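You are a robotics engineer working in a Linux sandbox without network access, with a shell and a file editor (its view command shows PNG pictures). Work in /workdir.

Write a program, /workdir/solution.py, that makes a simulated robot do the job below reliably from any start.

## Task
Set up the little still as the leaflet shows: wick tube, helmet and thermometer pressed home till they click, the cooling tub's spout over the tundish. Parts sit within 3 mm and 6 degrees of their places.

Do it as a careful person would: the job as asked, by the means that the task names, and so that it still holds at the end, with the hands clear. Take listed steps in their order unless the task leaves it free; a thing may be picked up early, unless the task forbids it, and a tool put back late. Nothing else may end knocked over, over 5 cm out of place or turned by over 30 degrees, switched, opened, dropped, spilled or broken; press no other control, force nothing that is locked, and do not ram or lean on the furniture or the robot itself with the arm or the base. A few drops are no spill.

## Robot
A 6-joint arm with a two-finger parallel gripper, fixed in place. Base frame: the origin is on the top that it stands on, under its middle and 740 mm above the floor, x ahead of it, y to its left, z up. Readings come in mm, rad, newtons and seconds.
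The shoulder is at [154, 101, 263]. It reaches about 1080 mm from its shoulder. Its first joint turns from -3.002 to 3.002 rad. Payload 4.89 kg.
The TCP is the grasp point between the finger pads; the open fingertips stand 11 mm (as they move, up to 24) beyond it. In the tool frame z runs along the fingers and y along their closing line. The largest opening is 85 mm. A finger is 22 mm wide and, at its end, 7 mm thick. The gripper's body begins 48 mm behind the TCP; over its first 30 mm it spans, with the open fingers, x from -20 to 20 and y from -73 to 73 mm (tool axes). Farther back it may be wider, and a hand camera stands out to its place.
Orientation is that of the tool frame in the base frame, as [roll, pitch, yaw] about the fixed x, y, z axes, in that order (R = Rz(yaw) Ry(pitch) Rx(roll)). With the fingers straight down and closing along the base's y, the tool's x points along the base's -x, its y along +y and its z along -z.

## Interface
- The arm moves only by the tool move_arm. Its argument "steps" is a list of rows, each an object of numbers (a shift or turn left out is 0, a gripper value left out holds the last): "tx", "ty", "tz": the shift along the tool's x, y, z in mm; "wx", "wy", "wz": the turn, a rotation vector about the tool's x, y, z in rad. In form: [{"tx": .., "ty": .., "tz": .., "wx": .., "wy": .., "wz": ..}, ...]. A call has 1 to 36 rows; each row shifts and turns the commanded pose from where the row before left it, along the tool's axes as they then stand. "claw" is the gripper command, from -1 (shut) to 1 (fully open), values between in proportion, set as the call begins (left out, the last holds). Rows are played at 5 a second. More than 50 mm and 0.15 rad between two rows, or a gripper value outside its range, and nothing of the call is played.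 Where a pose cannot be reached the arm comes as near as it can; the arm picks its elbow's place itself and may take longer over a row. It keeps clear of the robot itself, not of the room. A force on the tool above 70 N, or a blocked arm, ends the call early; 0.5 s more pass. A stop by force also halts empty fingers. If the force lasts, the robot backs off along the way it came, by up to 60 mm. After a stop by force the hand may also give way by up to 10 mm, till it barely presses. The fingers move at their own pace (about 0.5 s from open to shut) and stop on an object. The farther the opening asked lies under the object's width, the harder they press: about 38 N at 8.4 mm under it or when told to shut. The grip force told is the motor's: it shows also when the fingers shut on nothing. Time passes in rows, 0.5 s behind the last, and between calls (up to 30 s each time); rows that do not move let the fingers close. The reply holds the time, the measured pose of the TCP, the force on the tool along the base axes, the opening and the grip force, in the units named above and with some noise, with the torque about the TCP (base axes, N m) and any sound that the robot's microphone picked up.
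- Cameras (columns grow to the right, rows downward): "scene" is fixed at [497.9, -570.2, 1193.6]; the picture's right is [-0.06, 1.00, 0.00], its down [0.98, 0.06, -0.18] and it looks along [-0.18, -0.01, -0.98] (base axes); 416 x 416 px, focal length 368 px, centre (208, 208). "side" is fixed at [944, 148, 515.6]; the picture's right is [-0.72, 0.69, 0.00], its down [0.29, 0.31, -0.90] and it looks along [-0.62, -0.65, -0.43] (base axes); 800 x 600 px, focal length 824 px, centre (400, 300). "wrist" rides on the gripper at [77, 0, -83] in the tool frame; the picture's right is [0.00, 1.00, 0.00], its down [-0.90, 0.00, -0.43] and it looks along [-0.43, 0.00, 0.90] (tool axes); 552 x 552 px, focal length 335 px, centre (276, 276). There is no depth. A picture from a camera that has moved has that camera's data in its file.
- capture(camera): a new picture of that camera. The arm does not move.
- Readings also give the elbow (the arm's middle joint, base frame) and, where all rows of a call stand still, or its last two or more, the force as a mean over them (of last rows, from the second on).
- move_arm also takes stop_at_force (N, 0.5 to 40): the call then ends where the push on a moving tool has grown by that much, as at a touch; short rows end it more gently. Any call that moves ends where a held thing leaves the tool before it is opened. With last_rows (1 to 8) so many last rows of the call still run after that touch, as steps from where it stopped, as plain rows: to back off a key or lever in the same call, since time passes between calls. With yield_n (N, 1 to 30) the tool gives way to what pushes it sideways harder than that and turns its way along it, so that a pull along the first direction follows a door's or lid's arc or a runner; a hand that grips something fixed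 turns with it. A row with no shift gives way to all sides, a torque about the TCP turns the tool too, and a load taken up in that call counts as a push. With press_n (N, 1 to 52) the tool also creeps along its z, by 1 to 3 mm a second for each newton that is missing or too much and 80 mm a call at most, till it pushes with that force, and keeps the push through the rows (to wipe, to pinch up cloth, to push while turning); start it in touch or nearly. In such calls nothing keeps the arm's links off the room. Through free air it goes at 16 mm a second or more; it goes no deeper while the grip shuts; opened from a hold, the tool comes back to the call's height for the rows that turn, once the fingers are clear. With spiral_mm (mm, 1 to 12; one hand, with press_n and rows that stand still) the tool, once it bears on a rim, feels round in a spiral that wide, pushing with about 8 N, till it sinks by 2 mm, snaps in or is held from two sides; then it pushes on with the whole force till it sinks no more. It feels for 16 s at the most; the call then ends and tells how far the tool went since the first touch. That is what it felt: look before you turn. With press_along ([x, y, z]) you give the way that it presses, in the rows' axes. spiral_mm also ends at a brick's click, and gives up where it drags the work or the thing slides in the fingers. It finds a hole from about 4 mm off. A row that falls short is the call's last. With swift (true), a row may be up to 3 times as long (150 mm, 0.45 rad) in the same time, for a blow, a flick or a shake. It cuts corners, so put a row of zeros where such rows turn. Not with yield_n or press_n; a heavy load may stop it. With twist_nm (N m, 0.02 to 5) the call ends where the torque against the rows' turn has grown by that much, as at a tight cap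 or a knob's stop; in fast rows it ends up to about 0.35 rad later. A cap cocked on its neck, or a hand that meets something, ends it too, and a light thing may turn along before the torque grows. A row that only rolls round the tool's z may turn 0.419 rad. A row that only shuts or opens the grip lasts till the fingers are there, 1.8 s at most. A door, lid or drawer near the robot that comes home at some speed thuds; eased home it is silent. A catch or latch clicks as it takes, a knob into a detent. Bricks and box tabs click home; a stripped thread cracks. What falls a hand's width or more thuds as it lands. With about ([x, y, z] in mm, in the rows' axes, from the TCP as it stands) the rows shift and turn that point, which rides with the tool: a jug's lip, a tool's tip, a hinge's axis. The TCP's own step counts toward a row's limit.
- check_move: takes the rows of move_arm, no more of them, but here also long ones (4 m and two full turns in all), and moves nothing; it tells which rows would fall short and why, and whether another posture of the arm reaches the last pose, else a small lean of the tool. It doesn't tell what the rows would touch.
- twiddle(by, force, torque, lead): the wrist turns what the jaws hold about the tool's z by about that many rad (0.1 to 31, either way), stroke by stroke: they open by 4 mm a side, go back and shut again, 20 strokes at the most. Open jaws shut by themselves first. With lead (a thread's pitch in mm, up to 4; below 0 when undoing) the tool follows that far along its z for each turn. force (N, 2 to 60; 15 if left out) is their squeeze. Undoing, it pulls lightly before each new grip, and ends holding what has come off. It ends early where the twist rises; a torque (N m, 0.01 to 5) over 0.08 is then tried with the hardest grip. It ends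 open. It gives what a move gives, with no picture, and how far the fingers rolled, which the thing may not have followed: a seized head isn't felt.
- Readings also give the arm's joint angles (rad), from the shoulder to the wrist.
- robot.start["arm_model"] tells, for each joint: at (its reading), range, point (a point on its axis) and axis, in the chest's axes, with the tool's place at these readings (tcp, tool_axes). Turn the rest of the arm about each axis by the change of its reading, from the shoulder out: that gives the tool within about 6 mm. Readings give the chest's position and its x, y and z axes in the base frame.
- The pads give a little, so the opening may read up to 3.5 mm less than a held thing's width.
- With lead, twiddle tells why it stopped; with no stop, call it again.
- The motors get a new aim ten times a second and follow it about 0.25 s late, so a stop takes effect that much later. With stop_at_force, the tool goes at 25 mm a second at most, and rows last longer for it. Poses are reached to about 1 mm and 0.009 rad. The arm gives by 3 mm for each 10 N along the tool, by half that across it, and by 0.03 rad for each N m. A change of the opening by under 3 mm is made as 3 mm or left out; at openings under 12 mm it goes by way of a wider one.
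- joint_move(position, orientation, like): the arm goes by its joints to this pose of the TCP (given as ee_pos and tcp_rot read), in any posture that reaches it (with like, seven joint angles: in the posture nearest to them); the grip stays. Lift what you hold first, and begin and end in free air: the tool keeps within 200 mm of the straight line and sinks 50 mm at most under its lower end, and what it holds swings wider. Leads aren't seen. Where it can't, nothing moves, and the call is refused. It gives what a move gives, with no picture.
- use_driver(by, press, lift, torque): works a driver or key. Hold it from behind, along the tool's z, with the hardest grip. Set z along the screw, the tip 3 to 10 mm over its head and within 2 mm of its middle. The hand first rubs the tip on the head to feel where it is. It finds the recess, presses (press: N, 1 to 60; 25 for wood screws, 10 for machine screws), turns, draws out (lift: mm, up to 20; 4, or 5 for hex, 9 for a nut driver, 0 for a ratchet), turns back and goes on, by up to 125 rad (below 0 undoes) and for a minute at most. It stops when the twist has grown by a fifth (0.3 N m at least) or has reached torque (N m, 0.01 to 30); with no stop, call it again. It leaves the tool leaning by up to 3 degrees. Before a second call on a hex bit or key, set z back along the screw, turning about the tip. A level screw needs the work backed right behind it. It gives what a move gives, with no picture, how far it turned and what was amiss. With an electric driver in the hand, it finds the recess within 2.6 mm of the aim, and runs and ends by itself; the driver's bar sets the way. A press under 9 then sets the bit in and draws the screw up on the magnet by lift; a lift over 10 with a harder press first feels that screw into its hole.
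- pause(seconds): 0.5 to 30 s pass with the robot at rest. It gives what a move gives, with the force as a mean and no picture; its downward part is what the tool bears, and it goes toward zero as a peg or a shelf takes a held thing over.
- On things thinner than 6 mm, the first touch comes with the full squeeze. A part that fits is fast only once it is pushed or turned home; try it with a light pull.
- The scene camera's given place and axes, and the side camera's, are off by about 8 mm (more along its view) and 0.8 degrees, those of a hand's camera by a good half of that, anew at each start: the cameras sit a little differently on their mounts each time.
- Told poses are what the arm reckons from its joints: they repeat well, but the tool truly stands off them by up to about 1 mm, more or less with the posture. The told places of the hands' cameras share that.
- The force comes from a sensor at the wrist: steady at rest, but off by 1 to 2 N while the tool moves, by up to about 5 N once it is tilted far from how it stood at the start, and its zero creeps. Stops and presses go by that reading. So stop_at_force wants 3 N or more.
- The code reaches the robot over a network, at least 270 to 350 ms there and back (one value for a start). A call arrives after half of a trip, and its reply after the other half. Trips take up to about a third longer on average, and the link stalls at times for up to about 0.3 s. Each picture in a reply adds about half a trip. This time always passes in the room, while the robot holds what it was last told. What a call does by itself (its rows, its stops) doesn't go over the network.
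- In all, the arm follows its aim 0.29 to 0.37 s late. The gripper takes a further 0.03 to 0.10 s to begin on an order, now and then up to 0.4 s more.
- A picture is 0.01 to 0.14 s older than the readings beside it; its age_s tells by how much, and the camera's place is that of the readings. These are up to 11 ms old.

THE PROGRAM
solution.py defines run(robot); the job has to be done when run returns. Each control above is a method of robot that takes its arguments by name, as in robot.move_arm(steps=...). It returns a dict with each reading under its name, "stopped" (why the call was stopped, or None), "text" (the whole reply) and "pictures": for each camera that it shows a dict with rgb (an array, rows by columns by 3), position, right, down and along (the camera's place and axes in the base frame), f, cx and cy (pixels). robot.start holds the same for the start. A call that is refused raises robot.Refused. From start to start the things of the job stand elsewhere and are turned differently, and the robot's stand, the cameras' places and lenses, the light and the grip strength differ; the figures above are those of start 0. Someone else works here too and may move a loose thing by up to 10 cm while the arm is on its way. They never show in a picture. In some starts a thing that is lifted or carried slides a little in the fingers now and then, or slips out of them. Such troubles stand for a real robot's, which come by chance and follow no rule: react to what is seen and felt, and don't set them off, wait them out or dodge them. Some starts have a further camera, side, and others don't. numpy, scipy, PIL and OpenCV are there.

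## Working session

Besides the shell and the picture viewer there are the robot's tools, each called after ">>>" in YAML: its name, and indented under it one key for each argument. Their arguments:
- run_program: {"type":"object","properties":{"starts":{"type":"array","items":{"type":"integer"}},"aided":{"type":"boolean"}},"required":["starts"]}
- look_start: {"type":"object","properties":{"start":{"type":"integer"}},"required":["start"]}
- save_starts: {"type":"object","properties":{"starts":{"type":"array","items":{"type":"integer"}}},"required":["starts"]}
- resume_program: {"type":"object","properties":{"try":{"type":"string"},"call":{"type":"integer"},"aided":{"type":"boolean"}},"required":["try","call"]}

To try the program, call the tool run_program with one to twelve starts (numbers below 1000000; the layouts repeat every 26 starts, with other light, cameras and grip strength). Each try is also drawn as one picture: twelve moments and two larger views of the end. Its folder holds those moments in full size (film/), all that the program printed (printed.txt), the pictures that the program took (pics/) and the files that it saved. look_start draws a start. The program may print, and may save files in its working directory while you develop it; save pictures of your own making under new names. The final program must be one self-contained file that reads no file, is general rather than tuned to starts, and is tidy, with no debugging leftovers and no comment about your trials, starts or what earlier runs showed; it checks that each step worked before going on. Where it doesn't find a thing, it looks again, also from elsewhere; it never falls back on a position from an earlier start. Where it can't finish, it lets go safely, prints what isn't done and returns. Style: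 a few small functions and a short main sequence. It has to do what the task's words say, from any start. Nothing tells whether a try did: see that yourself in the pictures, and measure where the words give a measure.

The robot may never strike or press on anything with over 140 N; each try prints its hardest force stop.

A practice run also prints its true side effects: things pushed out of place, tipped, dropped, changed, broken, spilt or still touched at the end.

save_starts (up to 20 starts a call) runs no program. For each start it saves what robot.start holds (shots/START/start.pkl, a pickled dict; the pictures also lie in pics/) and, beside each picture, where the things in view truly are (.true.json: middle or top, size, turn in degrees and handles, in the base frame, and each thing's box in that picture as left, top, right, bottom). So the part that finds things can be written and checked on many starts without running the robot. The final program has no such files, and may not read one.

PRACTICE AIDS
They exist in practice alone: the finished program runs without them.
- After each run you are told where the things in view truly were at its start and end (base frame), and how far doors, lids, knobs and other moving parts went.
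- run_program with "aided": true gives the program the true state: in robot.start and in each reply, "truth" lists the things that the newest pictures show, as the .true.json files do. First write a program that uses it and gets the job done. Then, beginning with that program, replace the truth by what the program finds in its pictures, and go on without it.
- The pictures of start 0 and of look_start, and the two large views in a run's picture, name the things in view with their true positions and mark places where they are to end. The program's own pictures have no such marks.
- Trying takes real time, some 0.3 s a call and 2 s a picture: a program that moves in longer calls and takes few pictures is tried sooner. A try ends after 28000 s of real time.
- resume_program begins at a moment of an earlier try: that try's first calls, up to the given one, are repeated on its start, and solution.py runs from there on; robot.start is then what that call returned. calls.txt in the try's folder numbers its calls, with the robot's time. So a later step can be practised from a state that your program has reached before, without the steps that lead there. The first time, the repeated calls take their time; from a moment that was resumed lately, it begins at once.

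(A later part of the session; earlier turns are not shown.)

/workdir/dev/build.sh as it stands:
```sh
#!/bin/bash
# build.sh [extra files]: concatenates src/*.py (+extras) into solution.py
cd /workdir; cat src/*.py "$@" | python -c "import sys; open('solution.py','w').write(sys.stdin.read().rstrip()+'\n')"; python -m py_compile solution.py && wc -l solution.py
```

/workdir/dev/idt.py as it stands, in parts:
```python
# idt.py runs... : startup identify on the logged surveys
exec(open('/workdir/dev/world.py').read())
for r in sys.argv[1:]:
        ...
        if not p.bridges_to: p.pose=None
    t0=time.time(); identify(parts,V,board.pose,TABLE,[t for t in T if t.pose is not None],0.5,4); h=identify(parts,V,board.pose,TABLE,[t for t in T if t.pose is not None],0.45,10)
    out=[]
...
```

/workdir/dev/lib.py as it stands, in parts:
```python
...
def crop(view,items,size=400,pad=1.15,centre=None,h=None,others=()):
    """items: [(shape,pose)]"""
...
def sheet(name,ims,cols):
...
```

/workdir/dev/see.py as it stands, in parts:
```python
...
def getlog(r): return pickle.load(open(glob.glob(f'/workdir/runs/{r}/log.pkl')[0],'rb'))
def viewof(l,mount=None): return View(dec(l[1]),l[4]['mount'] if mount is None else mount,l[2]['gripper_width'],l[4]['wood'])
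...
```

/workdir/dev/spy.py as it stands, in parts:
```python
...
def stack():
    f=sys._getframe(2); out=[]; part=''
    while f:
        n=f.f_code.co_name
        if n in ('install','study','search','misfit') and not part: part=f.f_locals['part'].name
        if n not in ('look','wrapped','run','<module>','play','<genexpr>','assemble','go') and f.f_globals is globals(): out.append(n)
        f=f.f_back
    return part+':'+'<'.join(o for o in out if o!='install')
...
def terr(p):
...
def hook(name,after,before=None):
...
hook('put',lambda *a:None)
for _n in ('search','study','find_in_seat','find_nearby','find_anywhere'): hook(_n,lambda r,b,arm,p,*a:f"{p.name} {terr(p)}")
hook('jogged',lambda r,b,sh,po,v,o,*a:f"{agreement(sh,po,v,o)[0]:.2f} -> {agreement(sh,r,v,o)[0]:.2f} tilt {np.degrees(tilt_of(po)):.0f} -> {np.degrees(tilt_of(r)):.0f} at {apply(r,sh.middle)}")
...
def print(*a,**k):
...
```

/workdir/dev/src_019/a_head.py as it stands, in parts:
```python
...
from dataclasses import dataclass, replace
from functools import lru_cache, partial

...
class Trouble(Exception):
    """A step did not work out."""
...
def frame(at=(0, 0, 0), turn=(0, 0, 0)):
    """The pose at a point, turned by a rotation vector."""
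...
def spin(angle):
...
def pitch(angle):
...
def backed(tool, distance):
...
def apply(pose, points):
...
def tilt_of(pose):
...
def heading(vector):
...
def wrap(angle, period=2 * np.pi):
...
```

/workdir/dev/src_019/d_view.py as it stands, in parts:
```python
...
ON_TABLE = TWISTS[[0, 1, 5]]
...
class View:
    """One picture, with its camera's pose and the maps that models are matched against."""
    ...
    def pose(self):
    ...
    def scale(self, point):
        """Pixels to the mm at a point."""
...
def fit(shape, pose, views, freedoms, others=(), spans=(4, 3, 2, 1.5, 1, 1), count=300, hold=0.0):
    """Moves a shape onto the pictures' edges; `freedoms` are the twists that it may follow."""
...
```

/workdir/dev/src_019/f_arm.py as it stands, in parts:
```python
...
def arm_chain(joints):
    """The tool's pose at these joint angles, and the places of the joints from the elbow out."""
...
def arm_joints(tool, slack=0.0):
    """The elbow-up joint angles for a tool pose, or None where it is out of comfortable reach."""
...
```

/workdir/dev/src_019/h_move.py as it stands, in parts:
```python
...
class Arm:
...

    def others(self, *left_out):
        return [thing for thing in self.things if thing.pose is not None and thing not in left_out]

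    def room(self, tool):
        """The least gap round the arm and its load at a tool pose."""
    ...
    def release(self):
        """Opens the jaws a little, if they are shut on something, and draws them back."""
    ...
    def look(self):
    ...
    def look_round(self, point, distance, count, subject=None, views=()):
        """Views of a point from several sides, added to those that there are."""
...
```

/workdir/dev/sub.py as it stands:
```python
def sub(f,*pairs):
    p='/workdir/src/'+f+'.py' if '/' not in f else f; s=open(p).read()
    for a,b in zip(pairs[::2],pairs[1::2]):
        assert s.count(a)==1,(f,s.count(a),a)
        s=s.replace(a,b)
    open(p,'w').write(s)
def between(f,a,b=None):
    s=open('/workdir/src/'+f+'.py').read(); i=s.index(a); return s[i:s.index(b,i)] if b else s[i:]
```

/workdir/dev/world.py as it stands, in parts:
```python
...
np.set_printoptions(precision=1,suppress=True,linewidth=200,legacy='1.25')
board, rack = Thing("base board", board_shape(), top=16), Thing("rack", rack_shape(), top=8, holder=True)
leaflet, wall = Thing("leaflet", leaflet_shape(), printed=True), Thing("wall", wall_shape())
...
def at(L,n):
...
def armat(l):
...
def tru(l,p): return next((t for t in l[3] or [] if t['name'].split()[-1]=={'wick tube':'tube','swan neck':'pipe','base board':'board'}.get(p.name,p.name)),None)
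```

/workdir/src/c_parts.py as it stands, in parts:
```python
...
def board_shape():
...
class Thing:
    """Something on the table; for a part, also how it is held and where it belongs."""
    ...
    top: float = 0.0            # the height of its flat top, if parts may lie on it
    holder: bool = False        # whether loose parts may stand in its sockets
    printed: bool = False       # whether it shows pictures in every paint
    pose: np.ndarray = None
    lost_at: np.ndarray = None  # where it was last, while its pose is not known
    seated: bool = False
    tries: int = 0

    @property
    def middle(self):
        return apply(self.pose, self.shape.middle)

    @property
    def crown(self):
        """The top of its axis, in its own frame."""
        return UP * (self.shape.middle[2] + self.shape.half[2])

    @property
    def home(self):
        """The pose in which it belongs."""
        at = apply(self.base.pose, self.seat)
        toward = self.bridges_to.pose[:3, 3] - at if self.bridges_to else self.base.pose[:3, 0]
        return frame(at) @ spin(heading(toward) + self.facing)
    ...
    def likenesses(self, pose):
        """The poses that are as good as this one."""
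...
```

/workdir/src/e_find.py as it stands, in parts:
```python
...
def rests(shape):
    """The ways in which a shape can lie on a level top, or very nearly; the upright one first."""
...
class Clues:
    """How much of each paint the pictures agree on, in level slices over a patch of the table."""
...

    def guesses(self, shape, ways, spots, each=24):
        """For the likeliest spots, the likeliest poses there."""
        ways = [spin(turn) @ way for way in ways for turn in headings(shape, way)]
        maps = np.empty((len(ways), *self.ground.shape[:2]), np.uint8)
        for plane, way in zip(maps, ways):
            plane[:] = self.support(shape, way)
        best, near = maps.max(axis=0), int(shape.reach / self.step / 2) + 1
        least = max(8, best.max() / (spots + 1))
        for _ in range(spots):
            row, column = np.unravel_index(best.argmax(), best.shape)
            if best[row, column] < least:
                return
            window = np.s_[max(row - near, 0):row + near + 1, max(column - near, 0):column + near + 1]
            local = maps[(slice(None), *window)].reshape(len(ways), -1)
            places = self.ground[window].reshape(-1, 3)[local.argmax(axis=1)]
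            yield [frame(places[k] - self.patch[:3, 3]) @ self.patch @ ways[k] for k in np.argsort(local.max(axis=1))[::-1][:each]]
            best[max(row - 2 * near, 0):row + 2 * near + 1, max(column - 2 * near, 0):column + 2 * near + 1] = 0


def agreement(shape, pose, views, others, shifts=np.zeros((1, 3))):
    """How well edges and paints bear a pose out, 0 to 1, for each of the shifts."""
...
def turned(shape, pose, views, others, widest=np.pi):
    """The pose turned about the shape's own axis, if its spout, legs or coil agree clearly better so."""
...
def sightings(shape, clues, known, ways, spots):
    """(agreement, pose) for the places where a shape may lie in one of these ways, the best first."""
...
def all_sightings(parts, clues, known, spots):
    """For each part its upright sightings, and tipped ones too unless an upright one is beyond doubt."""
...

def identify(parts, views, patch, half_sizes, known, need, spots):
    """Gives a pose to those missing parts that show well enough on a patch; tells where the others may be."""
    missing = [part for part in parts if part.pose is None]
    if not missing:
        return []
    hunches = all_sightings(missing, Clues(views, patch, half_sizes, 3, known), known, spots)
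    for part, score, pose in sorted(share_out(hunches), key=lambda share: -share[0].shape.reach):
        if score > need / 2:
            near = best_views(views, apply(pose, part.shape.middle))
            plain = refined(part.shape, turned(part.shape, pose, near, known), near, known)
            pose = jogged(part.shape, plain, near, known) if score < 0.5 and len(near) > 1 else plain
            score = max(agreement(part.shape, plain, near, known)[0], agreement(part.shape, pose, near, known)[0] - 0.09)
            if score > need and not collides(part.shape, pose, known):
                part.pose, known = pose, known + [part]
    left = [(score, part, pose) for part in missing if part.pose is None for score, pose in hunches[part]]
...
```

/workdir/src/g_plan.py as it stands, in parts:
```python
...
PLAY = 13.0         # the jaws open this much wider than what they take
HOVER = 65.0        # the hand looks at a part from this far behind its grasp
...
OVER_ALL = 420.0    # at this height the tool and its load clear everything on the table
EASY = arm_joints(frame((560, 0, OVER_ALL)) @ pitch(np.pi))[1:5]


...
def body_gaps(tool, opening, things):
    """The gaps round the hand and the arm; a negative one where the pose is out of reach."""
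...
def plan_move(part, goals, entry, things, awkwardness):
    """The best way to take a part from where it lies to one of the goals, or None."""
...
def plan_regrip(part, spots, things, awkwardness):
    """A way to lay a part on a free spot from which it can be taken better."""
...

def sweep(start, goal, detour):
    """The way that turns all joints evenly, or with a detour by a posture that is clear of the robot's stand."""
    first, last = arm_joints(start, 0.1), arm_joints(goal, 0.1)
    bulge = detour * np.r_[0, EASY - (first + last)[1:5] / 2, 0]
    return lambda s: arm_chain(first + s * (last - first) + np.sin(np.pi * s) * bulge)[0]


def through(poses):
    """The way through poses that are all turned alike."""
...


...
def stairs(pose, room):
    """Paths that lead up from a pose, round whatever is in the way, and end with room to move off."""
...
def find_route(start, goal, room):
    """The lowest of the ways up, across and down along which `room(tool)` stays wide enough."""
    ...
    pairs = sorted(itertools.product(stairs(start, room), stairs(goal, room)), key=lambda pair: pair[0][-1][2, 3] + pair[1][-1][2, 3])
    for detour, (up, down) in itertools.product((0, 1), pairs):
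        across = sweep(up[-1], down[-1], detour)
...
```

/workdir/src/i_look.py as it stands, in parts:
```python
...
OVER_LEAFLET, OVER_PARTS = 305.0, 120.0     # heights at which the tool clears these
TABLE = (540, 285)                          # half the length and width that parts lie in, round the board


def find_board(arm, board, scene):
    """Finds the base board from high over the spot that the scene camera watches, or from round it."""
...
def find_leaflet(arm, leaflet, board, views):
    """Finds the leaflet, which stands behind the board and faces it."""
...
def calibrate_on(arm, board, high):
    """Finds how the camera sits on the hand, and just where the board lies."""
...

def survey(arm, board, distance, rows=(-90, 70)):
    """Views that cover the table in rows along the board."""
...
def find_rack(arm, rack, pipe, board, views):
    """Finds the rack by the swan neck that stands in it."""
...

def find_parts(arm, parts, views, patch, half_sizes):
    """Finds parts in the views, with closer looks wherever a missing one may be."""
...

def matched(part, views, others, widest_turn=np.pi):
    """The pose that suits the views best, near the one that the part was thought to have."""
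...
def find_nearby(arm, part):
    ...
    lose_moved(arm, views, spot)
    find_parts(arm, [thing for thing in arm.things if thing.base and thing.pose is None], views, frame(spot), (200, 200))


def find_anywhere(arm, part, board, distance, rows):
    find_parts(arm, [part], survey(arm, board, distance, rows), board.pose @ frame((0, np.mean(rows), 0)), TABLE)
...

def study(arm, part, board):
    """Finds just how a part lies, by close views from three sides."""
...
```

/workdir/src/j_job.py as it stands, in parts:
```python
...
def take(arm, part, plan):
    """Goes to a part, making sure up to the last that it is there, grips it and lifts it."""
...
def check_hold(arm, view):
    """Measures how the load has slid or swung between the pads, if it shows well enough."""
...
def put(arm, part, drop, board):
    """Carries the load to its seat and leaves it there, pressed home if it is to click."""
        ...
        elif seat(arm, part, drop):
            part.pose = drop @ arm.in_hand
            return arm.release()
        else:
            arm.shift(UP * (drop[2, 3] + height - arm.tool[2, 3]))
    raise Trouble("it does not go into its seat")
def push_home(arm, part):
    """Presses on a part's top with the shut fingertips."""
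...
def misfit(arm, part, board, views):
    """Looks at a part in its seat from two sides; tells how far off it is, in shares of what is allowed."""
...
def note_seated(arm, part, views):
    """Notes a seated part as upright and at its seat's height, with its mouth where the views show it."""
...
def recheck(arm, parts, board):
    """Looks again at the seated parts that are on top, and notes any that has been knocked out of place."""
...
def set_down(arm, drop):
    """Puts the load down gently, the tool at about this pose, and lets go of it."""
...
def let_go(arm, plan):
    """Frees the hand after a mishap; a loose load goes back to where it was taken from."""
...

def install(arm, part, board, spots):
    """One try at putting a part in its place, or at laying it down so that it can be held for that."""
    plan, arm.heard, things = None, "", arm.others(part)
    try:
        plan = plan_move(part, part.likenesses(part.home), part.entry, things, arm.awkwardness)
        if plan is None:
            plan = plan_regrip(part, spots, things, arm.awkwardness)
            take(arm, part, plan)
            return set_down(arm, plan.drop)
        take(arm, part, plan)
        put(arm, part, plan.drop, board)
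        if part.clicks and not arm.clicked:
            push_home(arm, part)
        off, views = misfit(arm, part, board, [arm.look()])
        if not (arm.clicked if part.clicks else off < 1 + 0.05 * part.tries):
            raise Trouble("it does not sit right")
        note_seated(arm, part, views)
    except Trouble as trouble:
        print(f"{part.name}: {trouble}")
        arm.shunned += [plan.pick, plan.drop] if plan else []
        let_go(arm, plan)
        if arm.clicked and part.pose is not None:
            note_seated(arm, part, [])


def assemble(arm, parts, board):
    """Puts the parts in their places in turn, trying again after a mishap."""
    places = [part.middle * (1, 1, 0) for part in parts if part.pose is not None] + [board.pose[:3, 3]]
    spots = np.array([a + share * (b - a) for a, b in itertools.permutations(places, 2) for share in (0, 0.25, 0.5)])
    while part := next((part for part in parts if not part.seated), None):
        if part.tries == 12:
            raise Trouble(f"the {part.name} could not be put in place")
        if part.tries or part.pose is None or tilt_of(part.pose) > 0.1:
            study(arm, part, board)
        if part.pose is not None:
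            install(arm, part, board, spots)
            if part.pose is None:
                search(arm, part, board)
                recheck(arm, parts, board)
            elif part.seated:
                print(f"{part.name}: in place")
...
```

```bash
cd /workdir && export OMP_NUM_THREADS=1 OPENBLAS_NUM_THREADS=1 && cat > /tmp/e.py <<'E'
exec(open('/workdir/dev/sub.py').read())
sub('c_parts','''    @property
    def home(self):''','''    @property
    def due(self):
        """Whether all that it is to rest on is in place."""
        return all(host.seated for host in (self.base, self.bridges_to) if host)

    @property
    def home(self):''')
sub('j_job','Thing("base board", board_shape(), top=16), Thing(','Thing("base board", board_shape(), top=16, seated=True), Thing(')
sub('/workdir/dev/world.py','board_shape(), top=16)','board_shape(), top=16, seated=True)')
sub('h_move','''    def others(self''','''    @property
    def missing(self):
        return [thing for thing in self.things if thing.base and thing.pose is None]

    def others(self''')
sub('i_look','''round the board
''','''round the board
SURVEYS = ((330, (-90, 70)), (330, (200, 330)), (280, (-130, 20)))      # from how far, and along which rows
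''','def survey(arm, board, distance, rows=(-90, 70)):','def survey(arm, board, distance, rows):',
between('i_look','def find_parts','def matched'),'''def find_parts(arm, views, patch, half_sizes):
    """Finds missing parts in the views, with closer looks wherever one may be."""
    visited, visits = [], 4 + len(arm.missing)
    identify(arm.missing, views, patch, half_sizes, arm.others(), 0.5, 4)
    for hunch in identify(arm.missing, views, patch, half_sizes, arm.others(), 0.45, 10):
        if arm.missing and len(visited) < visits and all(np.linalg.norm(hunch - place) > 35 for place in visited):
            visited.append(hunch)
            size = 20 + max(part.shape.reach for part in arm.missing)
            with suppress(Trouble):
                near = arm.look_round(hunch, 190 + size, 3)
                identify(arm.missing, near, frame(hunch * (1, 1, 0)), (size, size), arm.others(), 0.28, 2)


def find_everything(arm, board, rack, leaflet, wall, parts):
    """Maps the table and calibrates the camera."""
    scene = View(arm.robot.start["pictures"]["scene"])
    arm.floor = OVER_LEAFLET
    high = find_board(arm, board, scene)
    wall.pose = board.pose @ frame((0, 460, 0))
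    find_leaflet(arm, leaflet, board, [scene, high])
    arm.floor = OVER_PARTS
    views = calibrate_on(arm, board, high)
    for distance, rows in SURVEYS:
        if rack.pose is None:
            views += survey(arm, board, distance, rows)
            find_rack(arm, rack, next(part for part in parts if part.bridges_to), board, views)
    leaflet.pose = fit(leaflet.shape, leaflet.pose, views, ON_TABLE, spans=(6, 4, 2, 1))
    find_parts(arm, views, board.pose, TABLE)
    arm.floor = -np.inf
    for part in parts:
        search(arm, part, board)


''',
'find_parts(arm, [thing for thing in arm.things if thing.base and thing.pose is None], views, frame(spot), (200, 200))','find_parts(arm, views, frame(spot), (200, 200))',
between('i_look','def find_anywhere','def study'),'''def find_anywhere(arm, board, distance, rows):
    find_parts(arm, survey(arm, board, distance, rows), board.pose @ frame((0, np.mean(rows), 0)), TABLE)


def from_above(arm, way, *details):
    """Tries a way of finding parts, with the tool kept clear of them wherever they may be."""
    arm.floor = OVER_PARTS
    with suppress(Trouble):
        way(arm, *details)
    arm.floor = -np.inf


def search(arm, part, board):
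    """Finds a part if it is missing: in its seat if it fell near there, round where it was last, or all over the table."""
    ways = [(find_anywhere, board, distance, rows) for distance, rows in SURVEYS]
    if part.lost_at is not None:
        over_seat = part.due and np.linalg.norm((part.lost_at - apply(part.home, part.shape.middle))[:2]) < 50 + part.shape.reach
        ways = [(find_in_seat, part)] * int(over_seat) + [(find_nearby, part)] + ways
    for way in ways:
        if part.pose is None:
            from_above(arm, *way)


''')
sub('e_find',between('e_find','    missing = [part for part in parts if part.pose is None]','    for part, score, pose in sorted(share_out'),'''    if not missing:
        return []
    hunches = all_sightings(missing, Clues(views, patch, half_sizes, 3, known), known, spots)
''','def identify(parts, views','def identify(missing, views')
sub('a_head','import lru_cache, partial','import lru_cache')
sub('j_job',between('j_job','def install','def run'),'''def install(arm, part, board, spots):
    """One try at putting a part in its place, or at laying it down to be held for that; tells whether it went well."""
    plan, arm.heard, things = None, "", arm.others(part)
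    try:
        plan = plan_move(part, part.likenesses(part.home), part.entry, things, arm.awkwardness)
        if plan is None:
            plan = plan_regrip(part, spots, things, arm.awkwardness)
            take(arm, part, plan)
            set_down(arm, plan.drop)
            return True
        take(arm, part, plan)
        put(arm, part, plan.drop, board)
        if part.clicks and not arm.clicked:
            push_home(arm, part)
        off, views = misfit(arm, part, board, [arm.look()])
        if not (arm.clicked if part.clicks else off < 1 + 0.05 * part.tries):
            raise Trouble("it does not sit right")
        note_seated(arm, part, views)
    except Trouble as trouble:
        print(f"{part.name}: {trouble}")
        arm.shunned += [plan.pick, plan.drop] if plan else []
        let_go(arm, plan)
        if arm.clicked and part.pose is not None:
            note_seated(arm, part, [])
    return part.seated


def take_stock(arm, part, parts, board):
    """Finds out how things lie after a mishap with a part."""
    if part.pose is not None:
        from_above(arm, find_nearby, part)
    for other in parts:
        search(arm, other, board)
    recheck(arm, parts, board)


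def assemble(arm, parts, board):
    """Puts the parts in their places in turn, trying again after a mishap."""
    places = [part.middle * (1, 1, 0) for part in parts if part.pose is not None] + [board.pose[:3, 3]]
    spots = np.array([a + share * (b - a) for a, b in itertools.permutations(places, 2) for share in (0, 0.25, 0.5)])
    while part := next((part for part in parts if not part.seated), None):
        if part.tries == 12:
            raise Trouble(f"the {part.name} could not be put in place")
        if part.tries or part.pose is None or tilt_of(part.pose) > 0.1:
            study(arm, part, board)
        if part.pose is None or not install(arm, part, board, spots):
            take_stock(arm, part, parts, board)
        elif part.seated:
            print(f"{part.name}: in place")
        part.tries += 1
        if all(part.seated for part in parts):
            recheck(arm, parts, board)


''','''            part.pose = drop @ arm.in_hand
            return arm.release()
''','''            part.pose = drop @ arm.in_hand
            arm.release()
            return
''')
sub('/workdir/dev/spy.py',"for _n in ('search','study','find_in_seat','find_nearby','find_anywhere'): hook(_n,lambda r,b,arm,p,*a:f\"{p.name} {terr(p)}\")",
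"for _n in ('study','find_in_seat','find_nearby'): hook(_n,lambda r,b,arm,p,*a:f\"{p.name} {terr(p)}\")\nhook('search',lambda r,b,arm,p,*a:f\"{p.name} {terr(p)}\" if b else None,lambda arm,p,*a:p.pose is None)\nhook('find_anywhere',lambda *a:'')\nhook('lose_moved',lambda r,b,arm,*a:f\"LOST {[p.name for p in arm.missing]}\" if r else None)\nhook('seat',lambda r,b,arm,p,drop:f\"{r} {(arm.tool-drop)[:3,3]} F {arm.force-b}\",lambda arm,*a:arm.force)",
"if n in ('install','study','search','misfit') and not part","if n in ('install','study','search','misfit','take_stock') and not part")
sub('/workdir/dev/idt.py','identify(parts,V,board.pose,TABLE,[t for t in T if t.pose is not None],0.5,4); h=identify(parts,','identify([p for p in parts if p.pose is None],V,board.pose,TABLE,[t for t in T if t.pose is not None],0.5,4); h=identify([p for p in parts if p.pose is None],')
E
python /tmp/e.py && dev/build.sh && (python dev/idc.py 019_start52 018_start5 019_start2 019_start18 > /tmp/o1 2>&1 & python dev/idc.py 019_start17 018_start8 019_start20 019_start9 019_start25 >/tmp/o2 2>&1; wait; cat /tmp/o1 /tmp/o2 | cut -c1-200 | grep -v "s $")
```

```text
1860 solution.py
019_start52 106 2s wick tube missed t90
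019_start52 154 2s wick tube 0.30 [ 1. -0. -0.] t90/90
018_start5 37 4s worm 0.43 [-0.  0.  0.] t0/0
018_start5 105 4s wick tube 0.34 [-0. -0. -0.] t90/90
019_start18 38 4s worm 0.46 [-0.  0.  0.] t0/0
019_start17 466 4s worm 0.44 [-0. -0.  0.] t0/0
018_start8 38 2s wick tube 0.68 [ 0. -0. -0.] t0/0
018_start8 44 6s worm 0.48 [-0. -0.  1.] t90/90
```

```bash
cd /workdir && export OMP_NUM_THREADS=1 OPENBLAS_NUM_THREADS=1 && cat > /tmp/t.py <<'E'
exec(open('/workdir/dev/world.py').read())
L=getlog('019_start52'); w=P['wick tube']; at(L,169); pose=w.pose
G=[l for l in L if 105<=l[4]['n']<=111]; at(L,G[0][4]['n']); V=[viewof(l) for l in G]; K=[t for t in T if t.pose is not None]
p=fit(w.shape,pose,V,ON_TABLE); print(agreement(w.shape,p,V,K),[agreement(w.shape,fit(w.shape,pose,[v],ON_TABLE[:2]),[v],K).round(2) for v in V],[round(v.scale(pose[:3,3]),1) for v in V])
print([round(np.degrees(tilt_of(r))) for r in rests(w.shape)])
for sc,po in sightings(w.shape,Clues(V,frame(pose[:3,3]*(1,1,0)),(32,32),3,K),K,rests(w.shape)[1:],2): print(round(sc,2),apply(po,w.shape.middle),round(np.degrees(tilt_of(po))),np.degrees(heading(po[:3,2])).round())
print(apply(pose,w.shape.middle),np.degrees(heading(pose[:3,2])))
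sheet('see',[crop(v,[(w.shape,p)],300,1.6) for v in V],3)
E
python /tmp/t.py
```

```text
[0.3] [array([0.3]), array([0.3]), array([0.2])] [1.5, 1.6, 1.3]
[0, 49, 90, 141, 180]
0.2 [ 466.9 -458.1    8. ] 90 -134.0
0.19 [ 466.1 -456.     8.6] 49 -42.0
0.19 [ 464.6 -460.5    8.6] 49 -55.0
0.18 [ 470.5 -455.7    9. ] 141 85.0
0.18 [ 466.7 -457.     9. ] 141 153.0
0.18 [ 467.5 -459.4    9. ] 141 84.0
[ 471.7 -455.8    7.5] -38.75125817213098
```

```bash
cd /workdir && export OMP_NUM_THREADS=1 OPENBLAS_NUM_THREADS=1 && cat > /tmp/e.py <<'E'
exec(open('/workdir/dev/sub.py').read())
sub('e_find','def guesses(self, shape, ways, spots, each=24):','def guesses(self, shape, ways, spots):','[::-1][:each]]','[::-1][:240 // spots]]')
E
python /tmp/e.py; python /tmp/t.py; (python dev/idt.py 019_start52 018_start8 018_start24 019_start17 018_start7 > /tmp/o1 2>&1 & python dev/idt.py 017_start4 017_start23 015_start10 018_start5 017_start29 >/tmp/o2 2>&1; wait; cat /tmp/o1 /tmp/o2 | cut -c1-220)
```

```text
[0.3] [array([0.3]), array([0.3]), array([0.2])] [1.5, 1.6, 1.3]
[0, 49, 90, 141, 180]
0.21 [ 467.8 -458.7    8.6] 49 54.0
0.21 [ 467.8 -458.7    8.6] 49 54.0
0.2 [ 466.9 -458.1    8. ] 90 -134.0
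0.2 [ 466.9 -458.1    8. ] 90 -134.0
0.19 [ 467.3 -458.4    8.6] 49 61.0
0.19 [ 468.4 -459.     8.6] 49 61.0
[ 471.7 -455.8    7.5] -38.75125817213098
019_start52 45s 
018_start8 82s wick tube MISSING t0 hunch [0] | tundish [ 0.4 -1.  -0.3] t61/60 | worm MISSING t90 hunch [1, 2] | thermometer [-0.3 -0.9  0. ] t49/47
018_start24 50s worm MISSING t90 hunch [0, 1]
019_start17 61s worm MISSING t0 hunch [0, 1]
018_start7 62s worm [ 1.6  0.7 -0.5] t90/90
017_start4 40s worm [-0.9 -0.8 -0.1] t90/90 | thermometer [-0.4 -1.4  0.5] t50/48
017_start23 62s worm MISSING t0 hunch [0, 1] | thermometer [ 0.1 -0.7 -0.3] t179/180
015_start10 57s wick tube MISSING t90 hunch [3, 5] | worm MISSING t0 hunch [0, 1]
018_start5 40s worm MISSING t0 hunch [0, 1]
017_start29 53s worm MISSING t30 hunch [0, 1]
```

View /workdir/view/see.png

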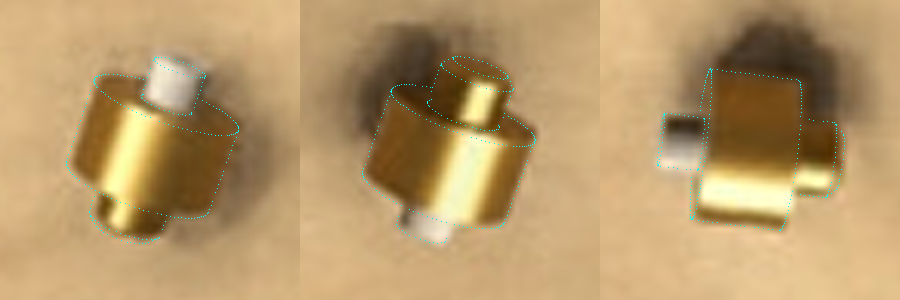

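```bash
cd /workdir && export OMP_NUM_THREADS=1 OPENBLAS_NUM_THREADS=1 && cat > /tmp/e.py <<'E'
exec(open('/workdir/dev/sub.py').read())
sub('i_look',between('i_look','            size = 20 + max(','def find_everything'),'''            reach = max(part.shape.reach for part in arm.missing)
            arm.floor = min(OVER_PARTS, 40 + 2 * reach)
            with suppress(Trouble):
                near = arm.look_round(hunch, min(145 + 2 * reach, 300), 3)
                identify(arm.missing, near, frame(hunch * (1, 1, 0)), (20 + reach, 20 + reach), arm.others(), 0.28, 2)


''')
E
python /tmp/e.py; cat > /tmp/t.py <<'E'
exec(open('/workdir/dev/world.py').read())
# detour
L=getlog('019_start17')
l=[l for l in L if l[4]['n']<=472][-1]; nx=[l for l in L if l[4]['n']>472][0]
at(L,nx[4]['n']); a=armat(l); w=P['worm']
pl=plan_move(w,w.likenesses(w.home),w.entry,a.others(w),a.awkwardness); a.opening=pl.width+PLAY
g=backed(pl.pick,HOVER); t0=time.time(); r=find_route(a.tool,g,a.room); print(time.time()-t0,EASY,[r[1](s)[:3,3] for s in np.linspace(0,1,5)])
# tub yaw in hand
for r in [x for x in sorted(__import__('os').listdir('runs')) if x[:3] in('017','018','019')]:
    L=getlog(r)
    for l in L:
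        if 'aim' in l[0] and l[4]['load'] in('tub','trivet'):
            at(L,l[4]['n']); arm=armat(l); p=P[l[4]['load']]; arm.load=p; arm.opening=l[2]['gripper_width']; t=tru(l,p); v=viewof(l); b=p.pose
            e=lambda: np.degrees(wrap(heading(p.pose[:3,0])-np.radians(t['yaw']-90*(p.name=='tub')),2*np.pi/p.fold)).round(1)
            e0=e(); check_hold(arm,v); e1=e(); s=[agreement(p.shape.lugs,p.pose@spin(np.radians(k)),[v],[])[0].round(2) for k in (-6,-4,-2,0,2,4,6)]
            p.pose=turned(p.shape,p.pose,[v],[],0.14); e2=e()
            if p.name=='tub' or max(abs(e1),abs(e2))>1.2: print(r,p.name,e0,e1,e2,*s)
E
python /tmp/t.py
```

```text
Traceback (most recent call last):
  File "/tmp/t.py", line 7, in <module>
    g=backed(pl.pick,HOVER); t0=time.time(); r=find_route(a.tool,g,a.room); print(time.time()-t0,EASY,[r[1](s)[:3,3] for s in np.linspace(0,1,5)])
                                                                                                       ~^^^
TypeError: 'NoneType' object is not subscriptable
```

```bash
cd /workdir && export OMP_NUM_THREADS=1 OPENBLAS_NUM_THREADS=1 && cat > /tmp/t2.py <<'E'
exec(open('/workdir/dev/world.py').read())
L=getlog('019_start17')
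l=[l for l in L if l[4]['n']<=472][-1]; nx=[l for l in L if l[4]['n']>472][0]
at(L,nx[4]['n']); a=armat(l); w=P['worm']
pl=plan_move(w,w.likenesses(w.home),w.entry,a.others(w),a.awkwardness); a.opening=pl.width+PLAY
g=backed(pl.pick,HOVER); u=stairs(a.tool,a.room); d=stairs(g,a.room); print(EASY)
for i,j in((0,0),(-1,-1)):
  for det in (0,0.5,1):
    way=sweep(u[i][-1],d[j][-1],det); print(det,[round(a.room(way(s))) for s in np.linspace(0,1,15)], way(0.5)[:3,3])
  t=way(.3); print({x.name:round(body_gaps(t,a.opening,[x]).min()) for x in a.others()})
print(leaflet.pose[:3,3],wall.pose[:3,3])
E
python /tmp/t2.py
```

```text
[-0.   1.7  1.6  1.6]
0 [25, 25, 22, 16, 10, 6, 3, 2, 3, 6, 10, 14, 21, 25, 25] [  88.8 -265.3  182.8]
0.5 [25, 6, -21, -35, -34, -19, -20, -13, -4, 5, 11, 16, 21, 25, 25] [  49.6 -393.6  302.4]
1 [25, -16, -47, -33, -31, -25, -19, -6, -3, 2, 10, 19, 21, 25, 25] [  19.1 -498.3  420. ]
{'burner': 376, 'wick tube': 376, 'trivet': 376, 'boiler': 376, 'sieve': 376, 'helmet': 376, 'flask': 376, 'tundish': 376, 'tub': 376, 'worm': 376, 'swan neck': 376, 'thermometer': 376, 'base board': 376, 'rack': 376, 'leaflet': 376, 'wall': 20, 'stand': -27}
0 [25, 25, 23, 16, 11, 6, 4, 3, 4, 6, 10, 14, 21, 25, 25] [  89.2 -264.4  430.2]
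0.5 [25, 9, -17, -32, -35, -22, -14, -12, -6, 0, 7, 14, 22, 25, 25] [  54.8 -379.6  438.8]
1 [25, -13, -45, -32, -30, -26, -17, -6, -1, 7, 10, 14, 25, 25, 25] [  19.1 -498.3  420. ]
{'burner': 420, 'wick tube': 420, 'trivet': 420, 'boiler': 420, 'sieve': 420, 'helmet': 420, 'flask': 420, 'tundish': 420, 'tub': 420, 'worm': 420, 'swan neck': 420, 'thermometer': 420, 'base board': 420, 'rack': 420, 'leaflet': 420, 'wall': 18, 'stand': -26}
[  65.  -795.2    0. ] [-162.4 -405.2    0. ]
```

```bash
cd /workdir && export OMP_NUM_THREADS=1 OPENBLAS_NUM_THREADS=1 && cat > /tmp/e.py <<'E'
exec(open('/workdir/dev/sub.py').read())
sub('g_plan',between('g_plan','def sweep','def through'),'''def sweep(start, goal, detour):
    """The way that turns all joints evenly, but swings the arm aside by `detour` halfway."""
    first, last = arm_joints(start, 0.1), arm_joints(goal, 0.1)
    return lambda s: spin(detour * np.sin(np.pi * s)) @ arm_chain(first + s * (last - first))[0]


''','itertools.product((0, 1), pairs)','itertools.product((0, 0.4, -0.4), pairs)','''EASY = arm_joints(frame((560, 0, OVER_ALL)) @ pitch(np.pi))[1:5]
''','')
E
python /tmp/e.py; sed -i 's/print(time.time()-t0,EASY,/print(time.time()-t0,/' /tmp/t.py; python /tmp/t.py
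```

```text
1.4931797981262207 [array([  58.1, -246.3,  197. ]), array([ 140.9, -225.2,  191.6]), array([ 185.1, -209.8,  182.8]), array([ 180. , -233.6,  170.4]), array([ 129.1, -282.2,  154.3])]
017_start23 tub -0.2 -0.3 -1.6 0.2 0.12 0.22 0.12 0.15 0.25 0.07
017_start29 trivet 6.4 6.2 6.2 0.17 0.17 -0.01 0.2 0.17 0.11 0.03
017_start29 tub 0.0 0.1 0.1 0.2 0.17 0.14 0.6 0.14 0.13 0.16
017_start4 tub 0.3 0.3 0.3 0.14 0.1 0.21 0.36 0.28 0.12 0.09
017_start40 tub 0.3 0.1 0.1 0.22 0.15 0.1 0.44 0.27 0.17 0.14
017_start45 tub 0.7 0.7 0.7 0.15 0.15 0.1 0.4 0.2 0.1 0.08
017_start48 tub -0.3 -0.5 -0.5 0.1 0.1 0.14 0.35 0.21 0.15 0.1
017_start8 tub 0.2 0.4 0.4 0.17 0.17 0.19 0.48 0.21 0.22 0.26
018_start11 tub -0.1 -0.1 -0.1 0.14 0.17 0.2 0.55 0.12 0.03 0.11
018_start13 tub 0.2 0.4 -2.2 0.07 0.1 0.46 0.14 0.1 0.16 0.06
018_start16 trivet -2.1 -2.3 -2.3 0.08 0.06 0.11 0.33 0.1 0.02 0.04
018_start16 tub -0.8 -0.7 0.6 0.06 0.19 0.08 0.24 0.18 0.2 0.3
018_start21 tub 0.2 0.4 0.4 0.1 0.18 0.17 0.39 0.12 0.06 0.2
018_start24 tub -0.0 -0.1 -0.1 0.13 0.14 0.21 0.43 0.17 0.21 0.28
018_start5 tub 0.5 0.4 0.4 0.28 0.17 0.13 0.59 0.16 0.2 0.23
018_start7 trivet -2.0 -2.1 -2.1 0.06 0.02 0.08 0.12 0.08 -0.01 0.05
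018_start7 tub -0.4 -0.5 -0.5 0.13 0.19 0.2 0.64 0.22 0.15 0.18
018_start8 tub 4.1 4.2 0.1 0.21 0.45 0.19 0.14 0.18 0.03 -0.07
018_start8 tub 0.4 0.3 0.3 0.11 0.1 0.22 0.43 0.16 0.17 0.13
019_start1 tub 0.4 0.3 0.3 0.24 0.31 0.22 0.55 0.17 0.24 0.23
019_start17 tub 0.2 0.2 0.2 0.26 0.15 0.2 0.54 0.22 0.2 0.18
019_start18 tub 0.2 -0.0 -0.0 0.24 0.17 0.2 0.47 0.27 0.17 0.17
019_start2 tub 0.8 0.8 0.8 0.14 0.14 0.1 0.47 0.13 0.11 0.14
019_start20 tub -0.1 -0.4 -0.4 0.25 0.14 0.23 0.43 0.24 0.16 0.2
019_start25 trivet 13.9 13.7 16.3 0.08 0.12 0.02 0.01 0.11 0.1 -0.03
019_start25 trivet 13.1 13.2 13.2 0.01 0.05 -0.05 0.11 0.14 0.12 0.01
019_start25 tub 0.3 0.4 0.4 0.14 0.13 0.12 0.51 0.21 0.05 0.1
019_start38 tub 0.4 0.5 0.5 0.12 0.21 0.14 0.32 0.19 0.15 0.28
019_start52 tub -0.6 -0.6 -0.6 0.15 0.18 0.19 0.47 0.12 0.08 0.16
019_start9 tub -0.1 -0.0 -0.0 0.11 0.13 0.18 0.43 0.1 0.18 0.14
```

```bash
cd /workdir && export OMP_NUM_THREADS=1 OPENBLAS_NUM_THREADS=1 && cat > /tmp/t.py <<'E'
exec(open('/workdir/dev/world.py').read())
for r in [x for x in sorted(__import__('os').listdir('runs')) if x[:3] in sys.argv[1:]]:
    L=getlog(r); out=[]
    for k,l in enumerate(L):
        cur=l[0].split(':')[0]
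        if l[0].endswith(':take') and l[4]['load'] in('tub','trivet','swan neck'):
            at(L,l[4]['n']); p=P[cur]; t=tru(l,p); v=viewof(l); o=[x for x in T if x.pose is not None and x is not p]
            if t['tilt']>5: continue
            e=lambda po: np.degrees(wrap(heading(po[:3,0])-np.radians(t['yaw']-90*(p.name=='tub')),2*np.pi/p.fold)).round(1)
            es=[e(p.pose),e(matched(p,[v],o,0)),e(matched(p,[v],o,0.14))]
            if max(map(abs,es))>1.2: out.append(f"{cur} {es}")
    print(r,*out)
E
python /tmp/t.py 017 018 > /tmp/o1 & python /tmp/t.py 019 >/tmp/o2; wait; cat /tmp/o1 /tmp/o2
```

```text
017_start23
017_start29 trivet [-1.4, -0.5, 1.3]
017_start4
017_start40
017_start45
017_start48
017_start8
018_start11
018_start13
018_start16
018_start21
018_start24 trivet [-2.2, -1.0, -0.8]
018_start5
018_start7
018_start8
019_start1
019_start17
019_start18 trivet [1.3, 0.1, -0.0]
019_start2
019_start20
019_start25 trivet [1.8, 0.1, -0.0]
019_start38
019_start52
019_start9
```

```bash
cd /workdir && dev/build.sh dev/spy.py && cp -r src dev/src_020; python -m pyflakes solution.py 2>/dev/null | head
```

```text
1952 solution.py
```

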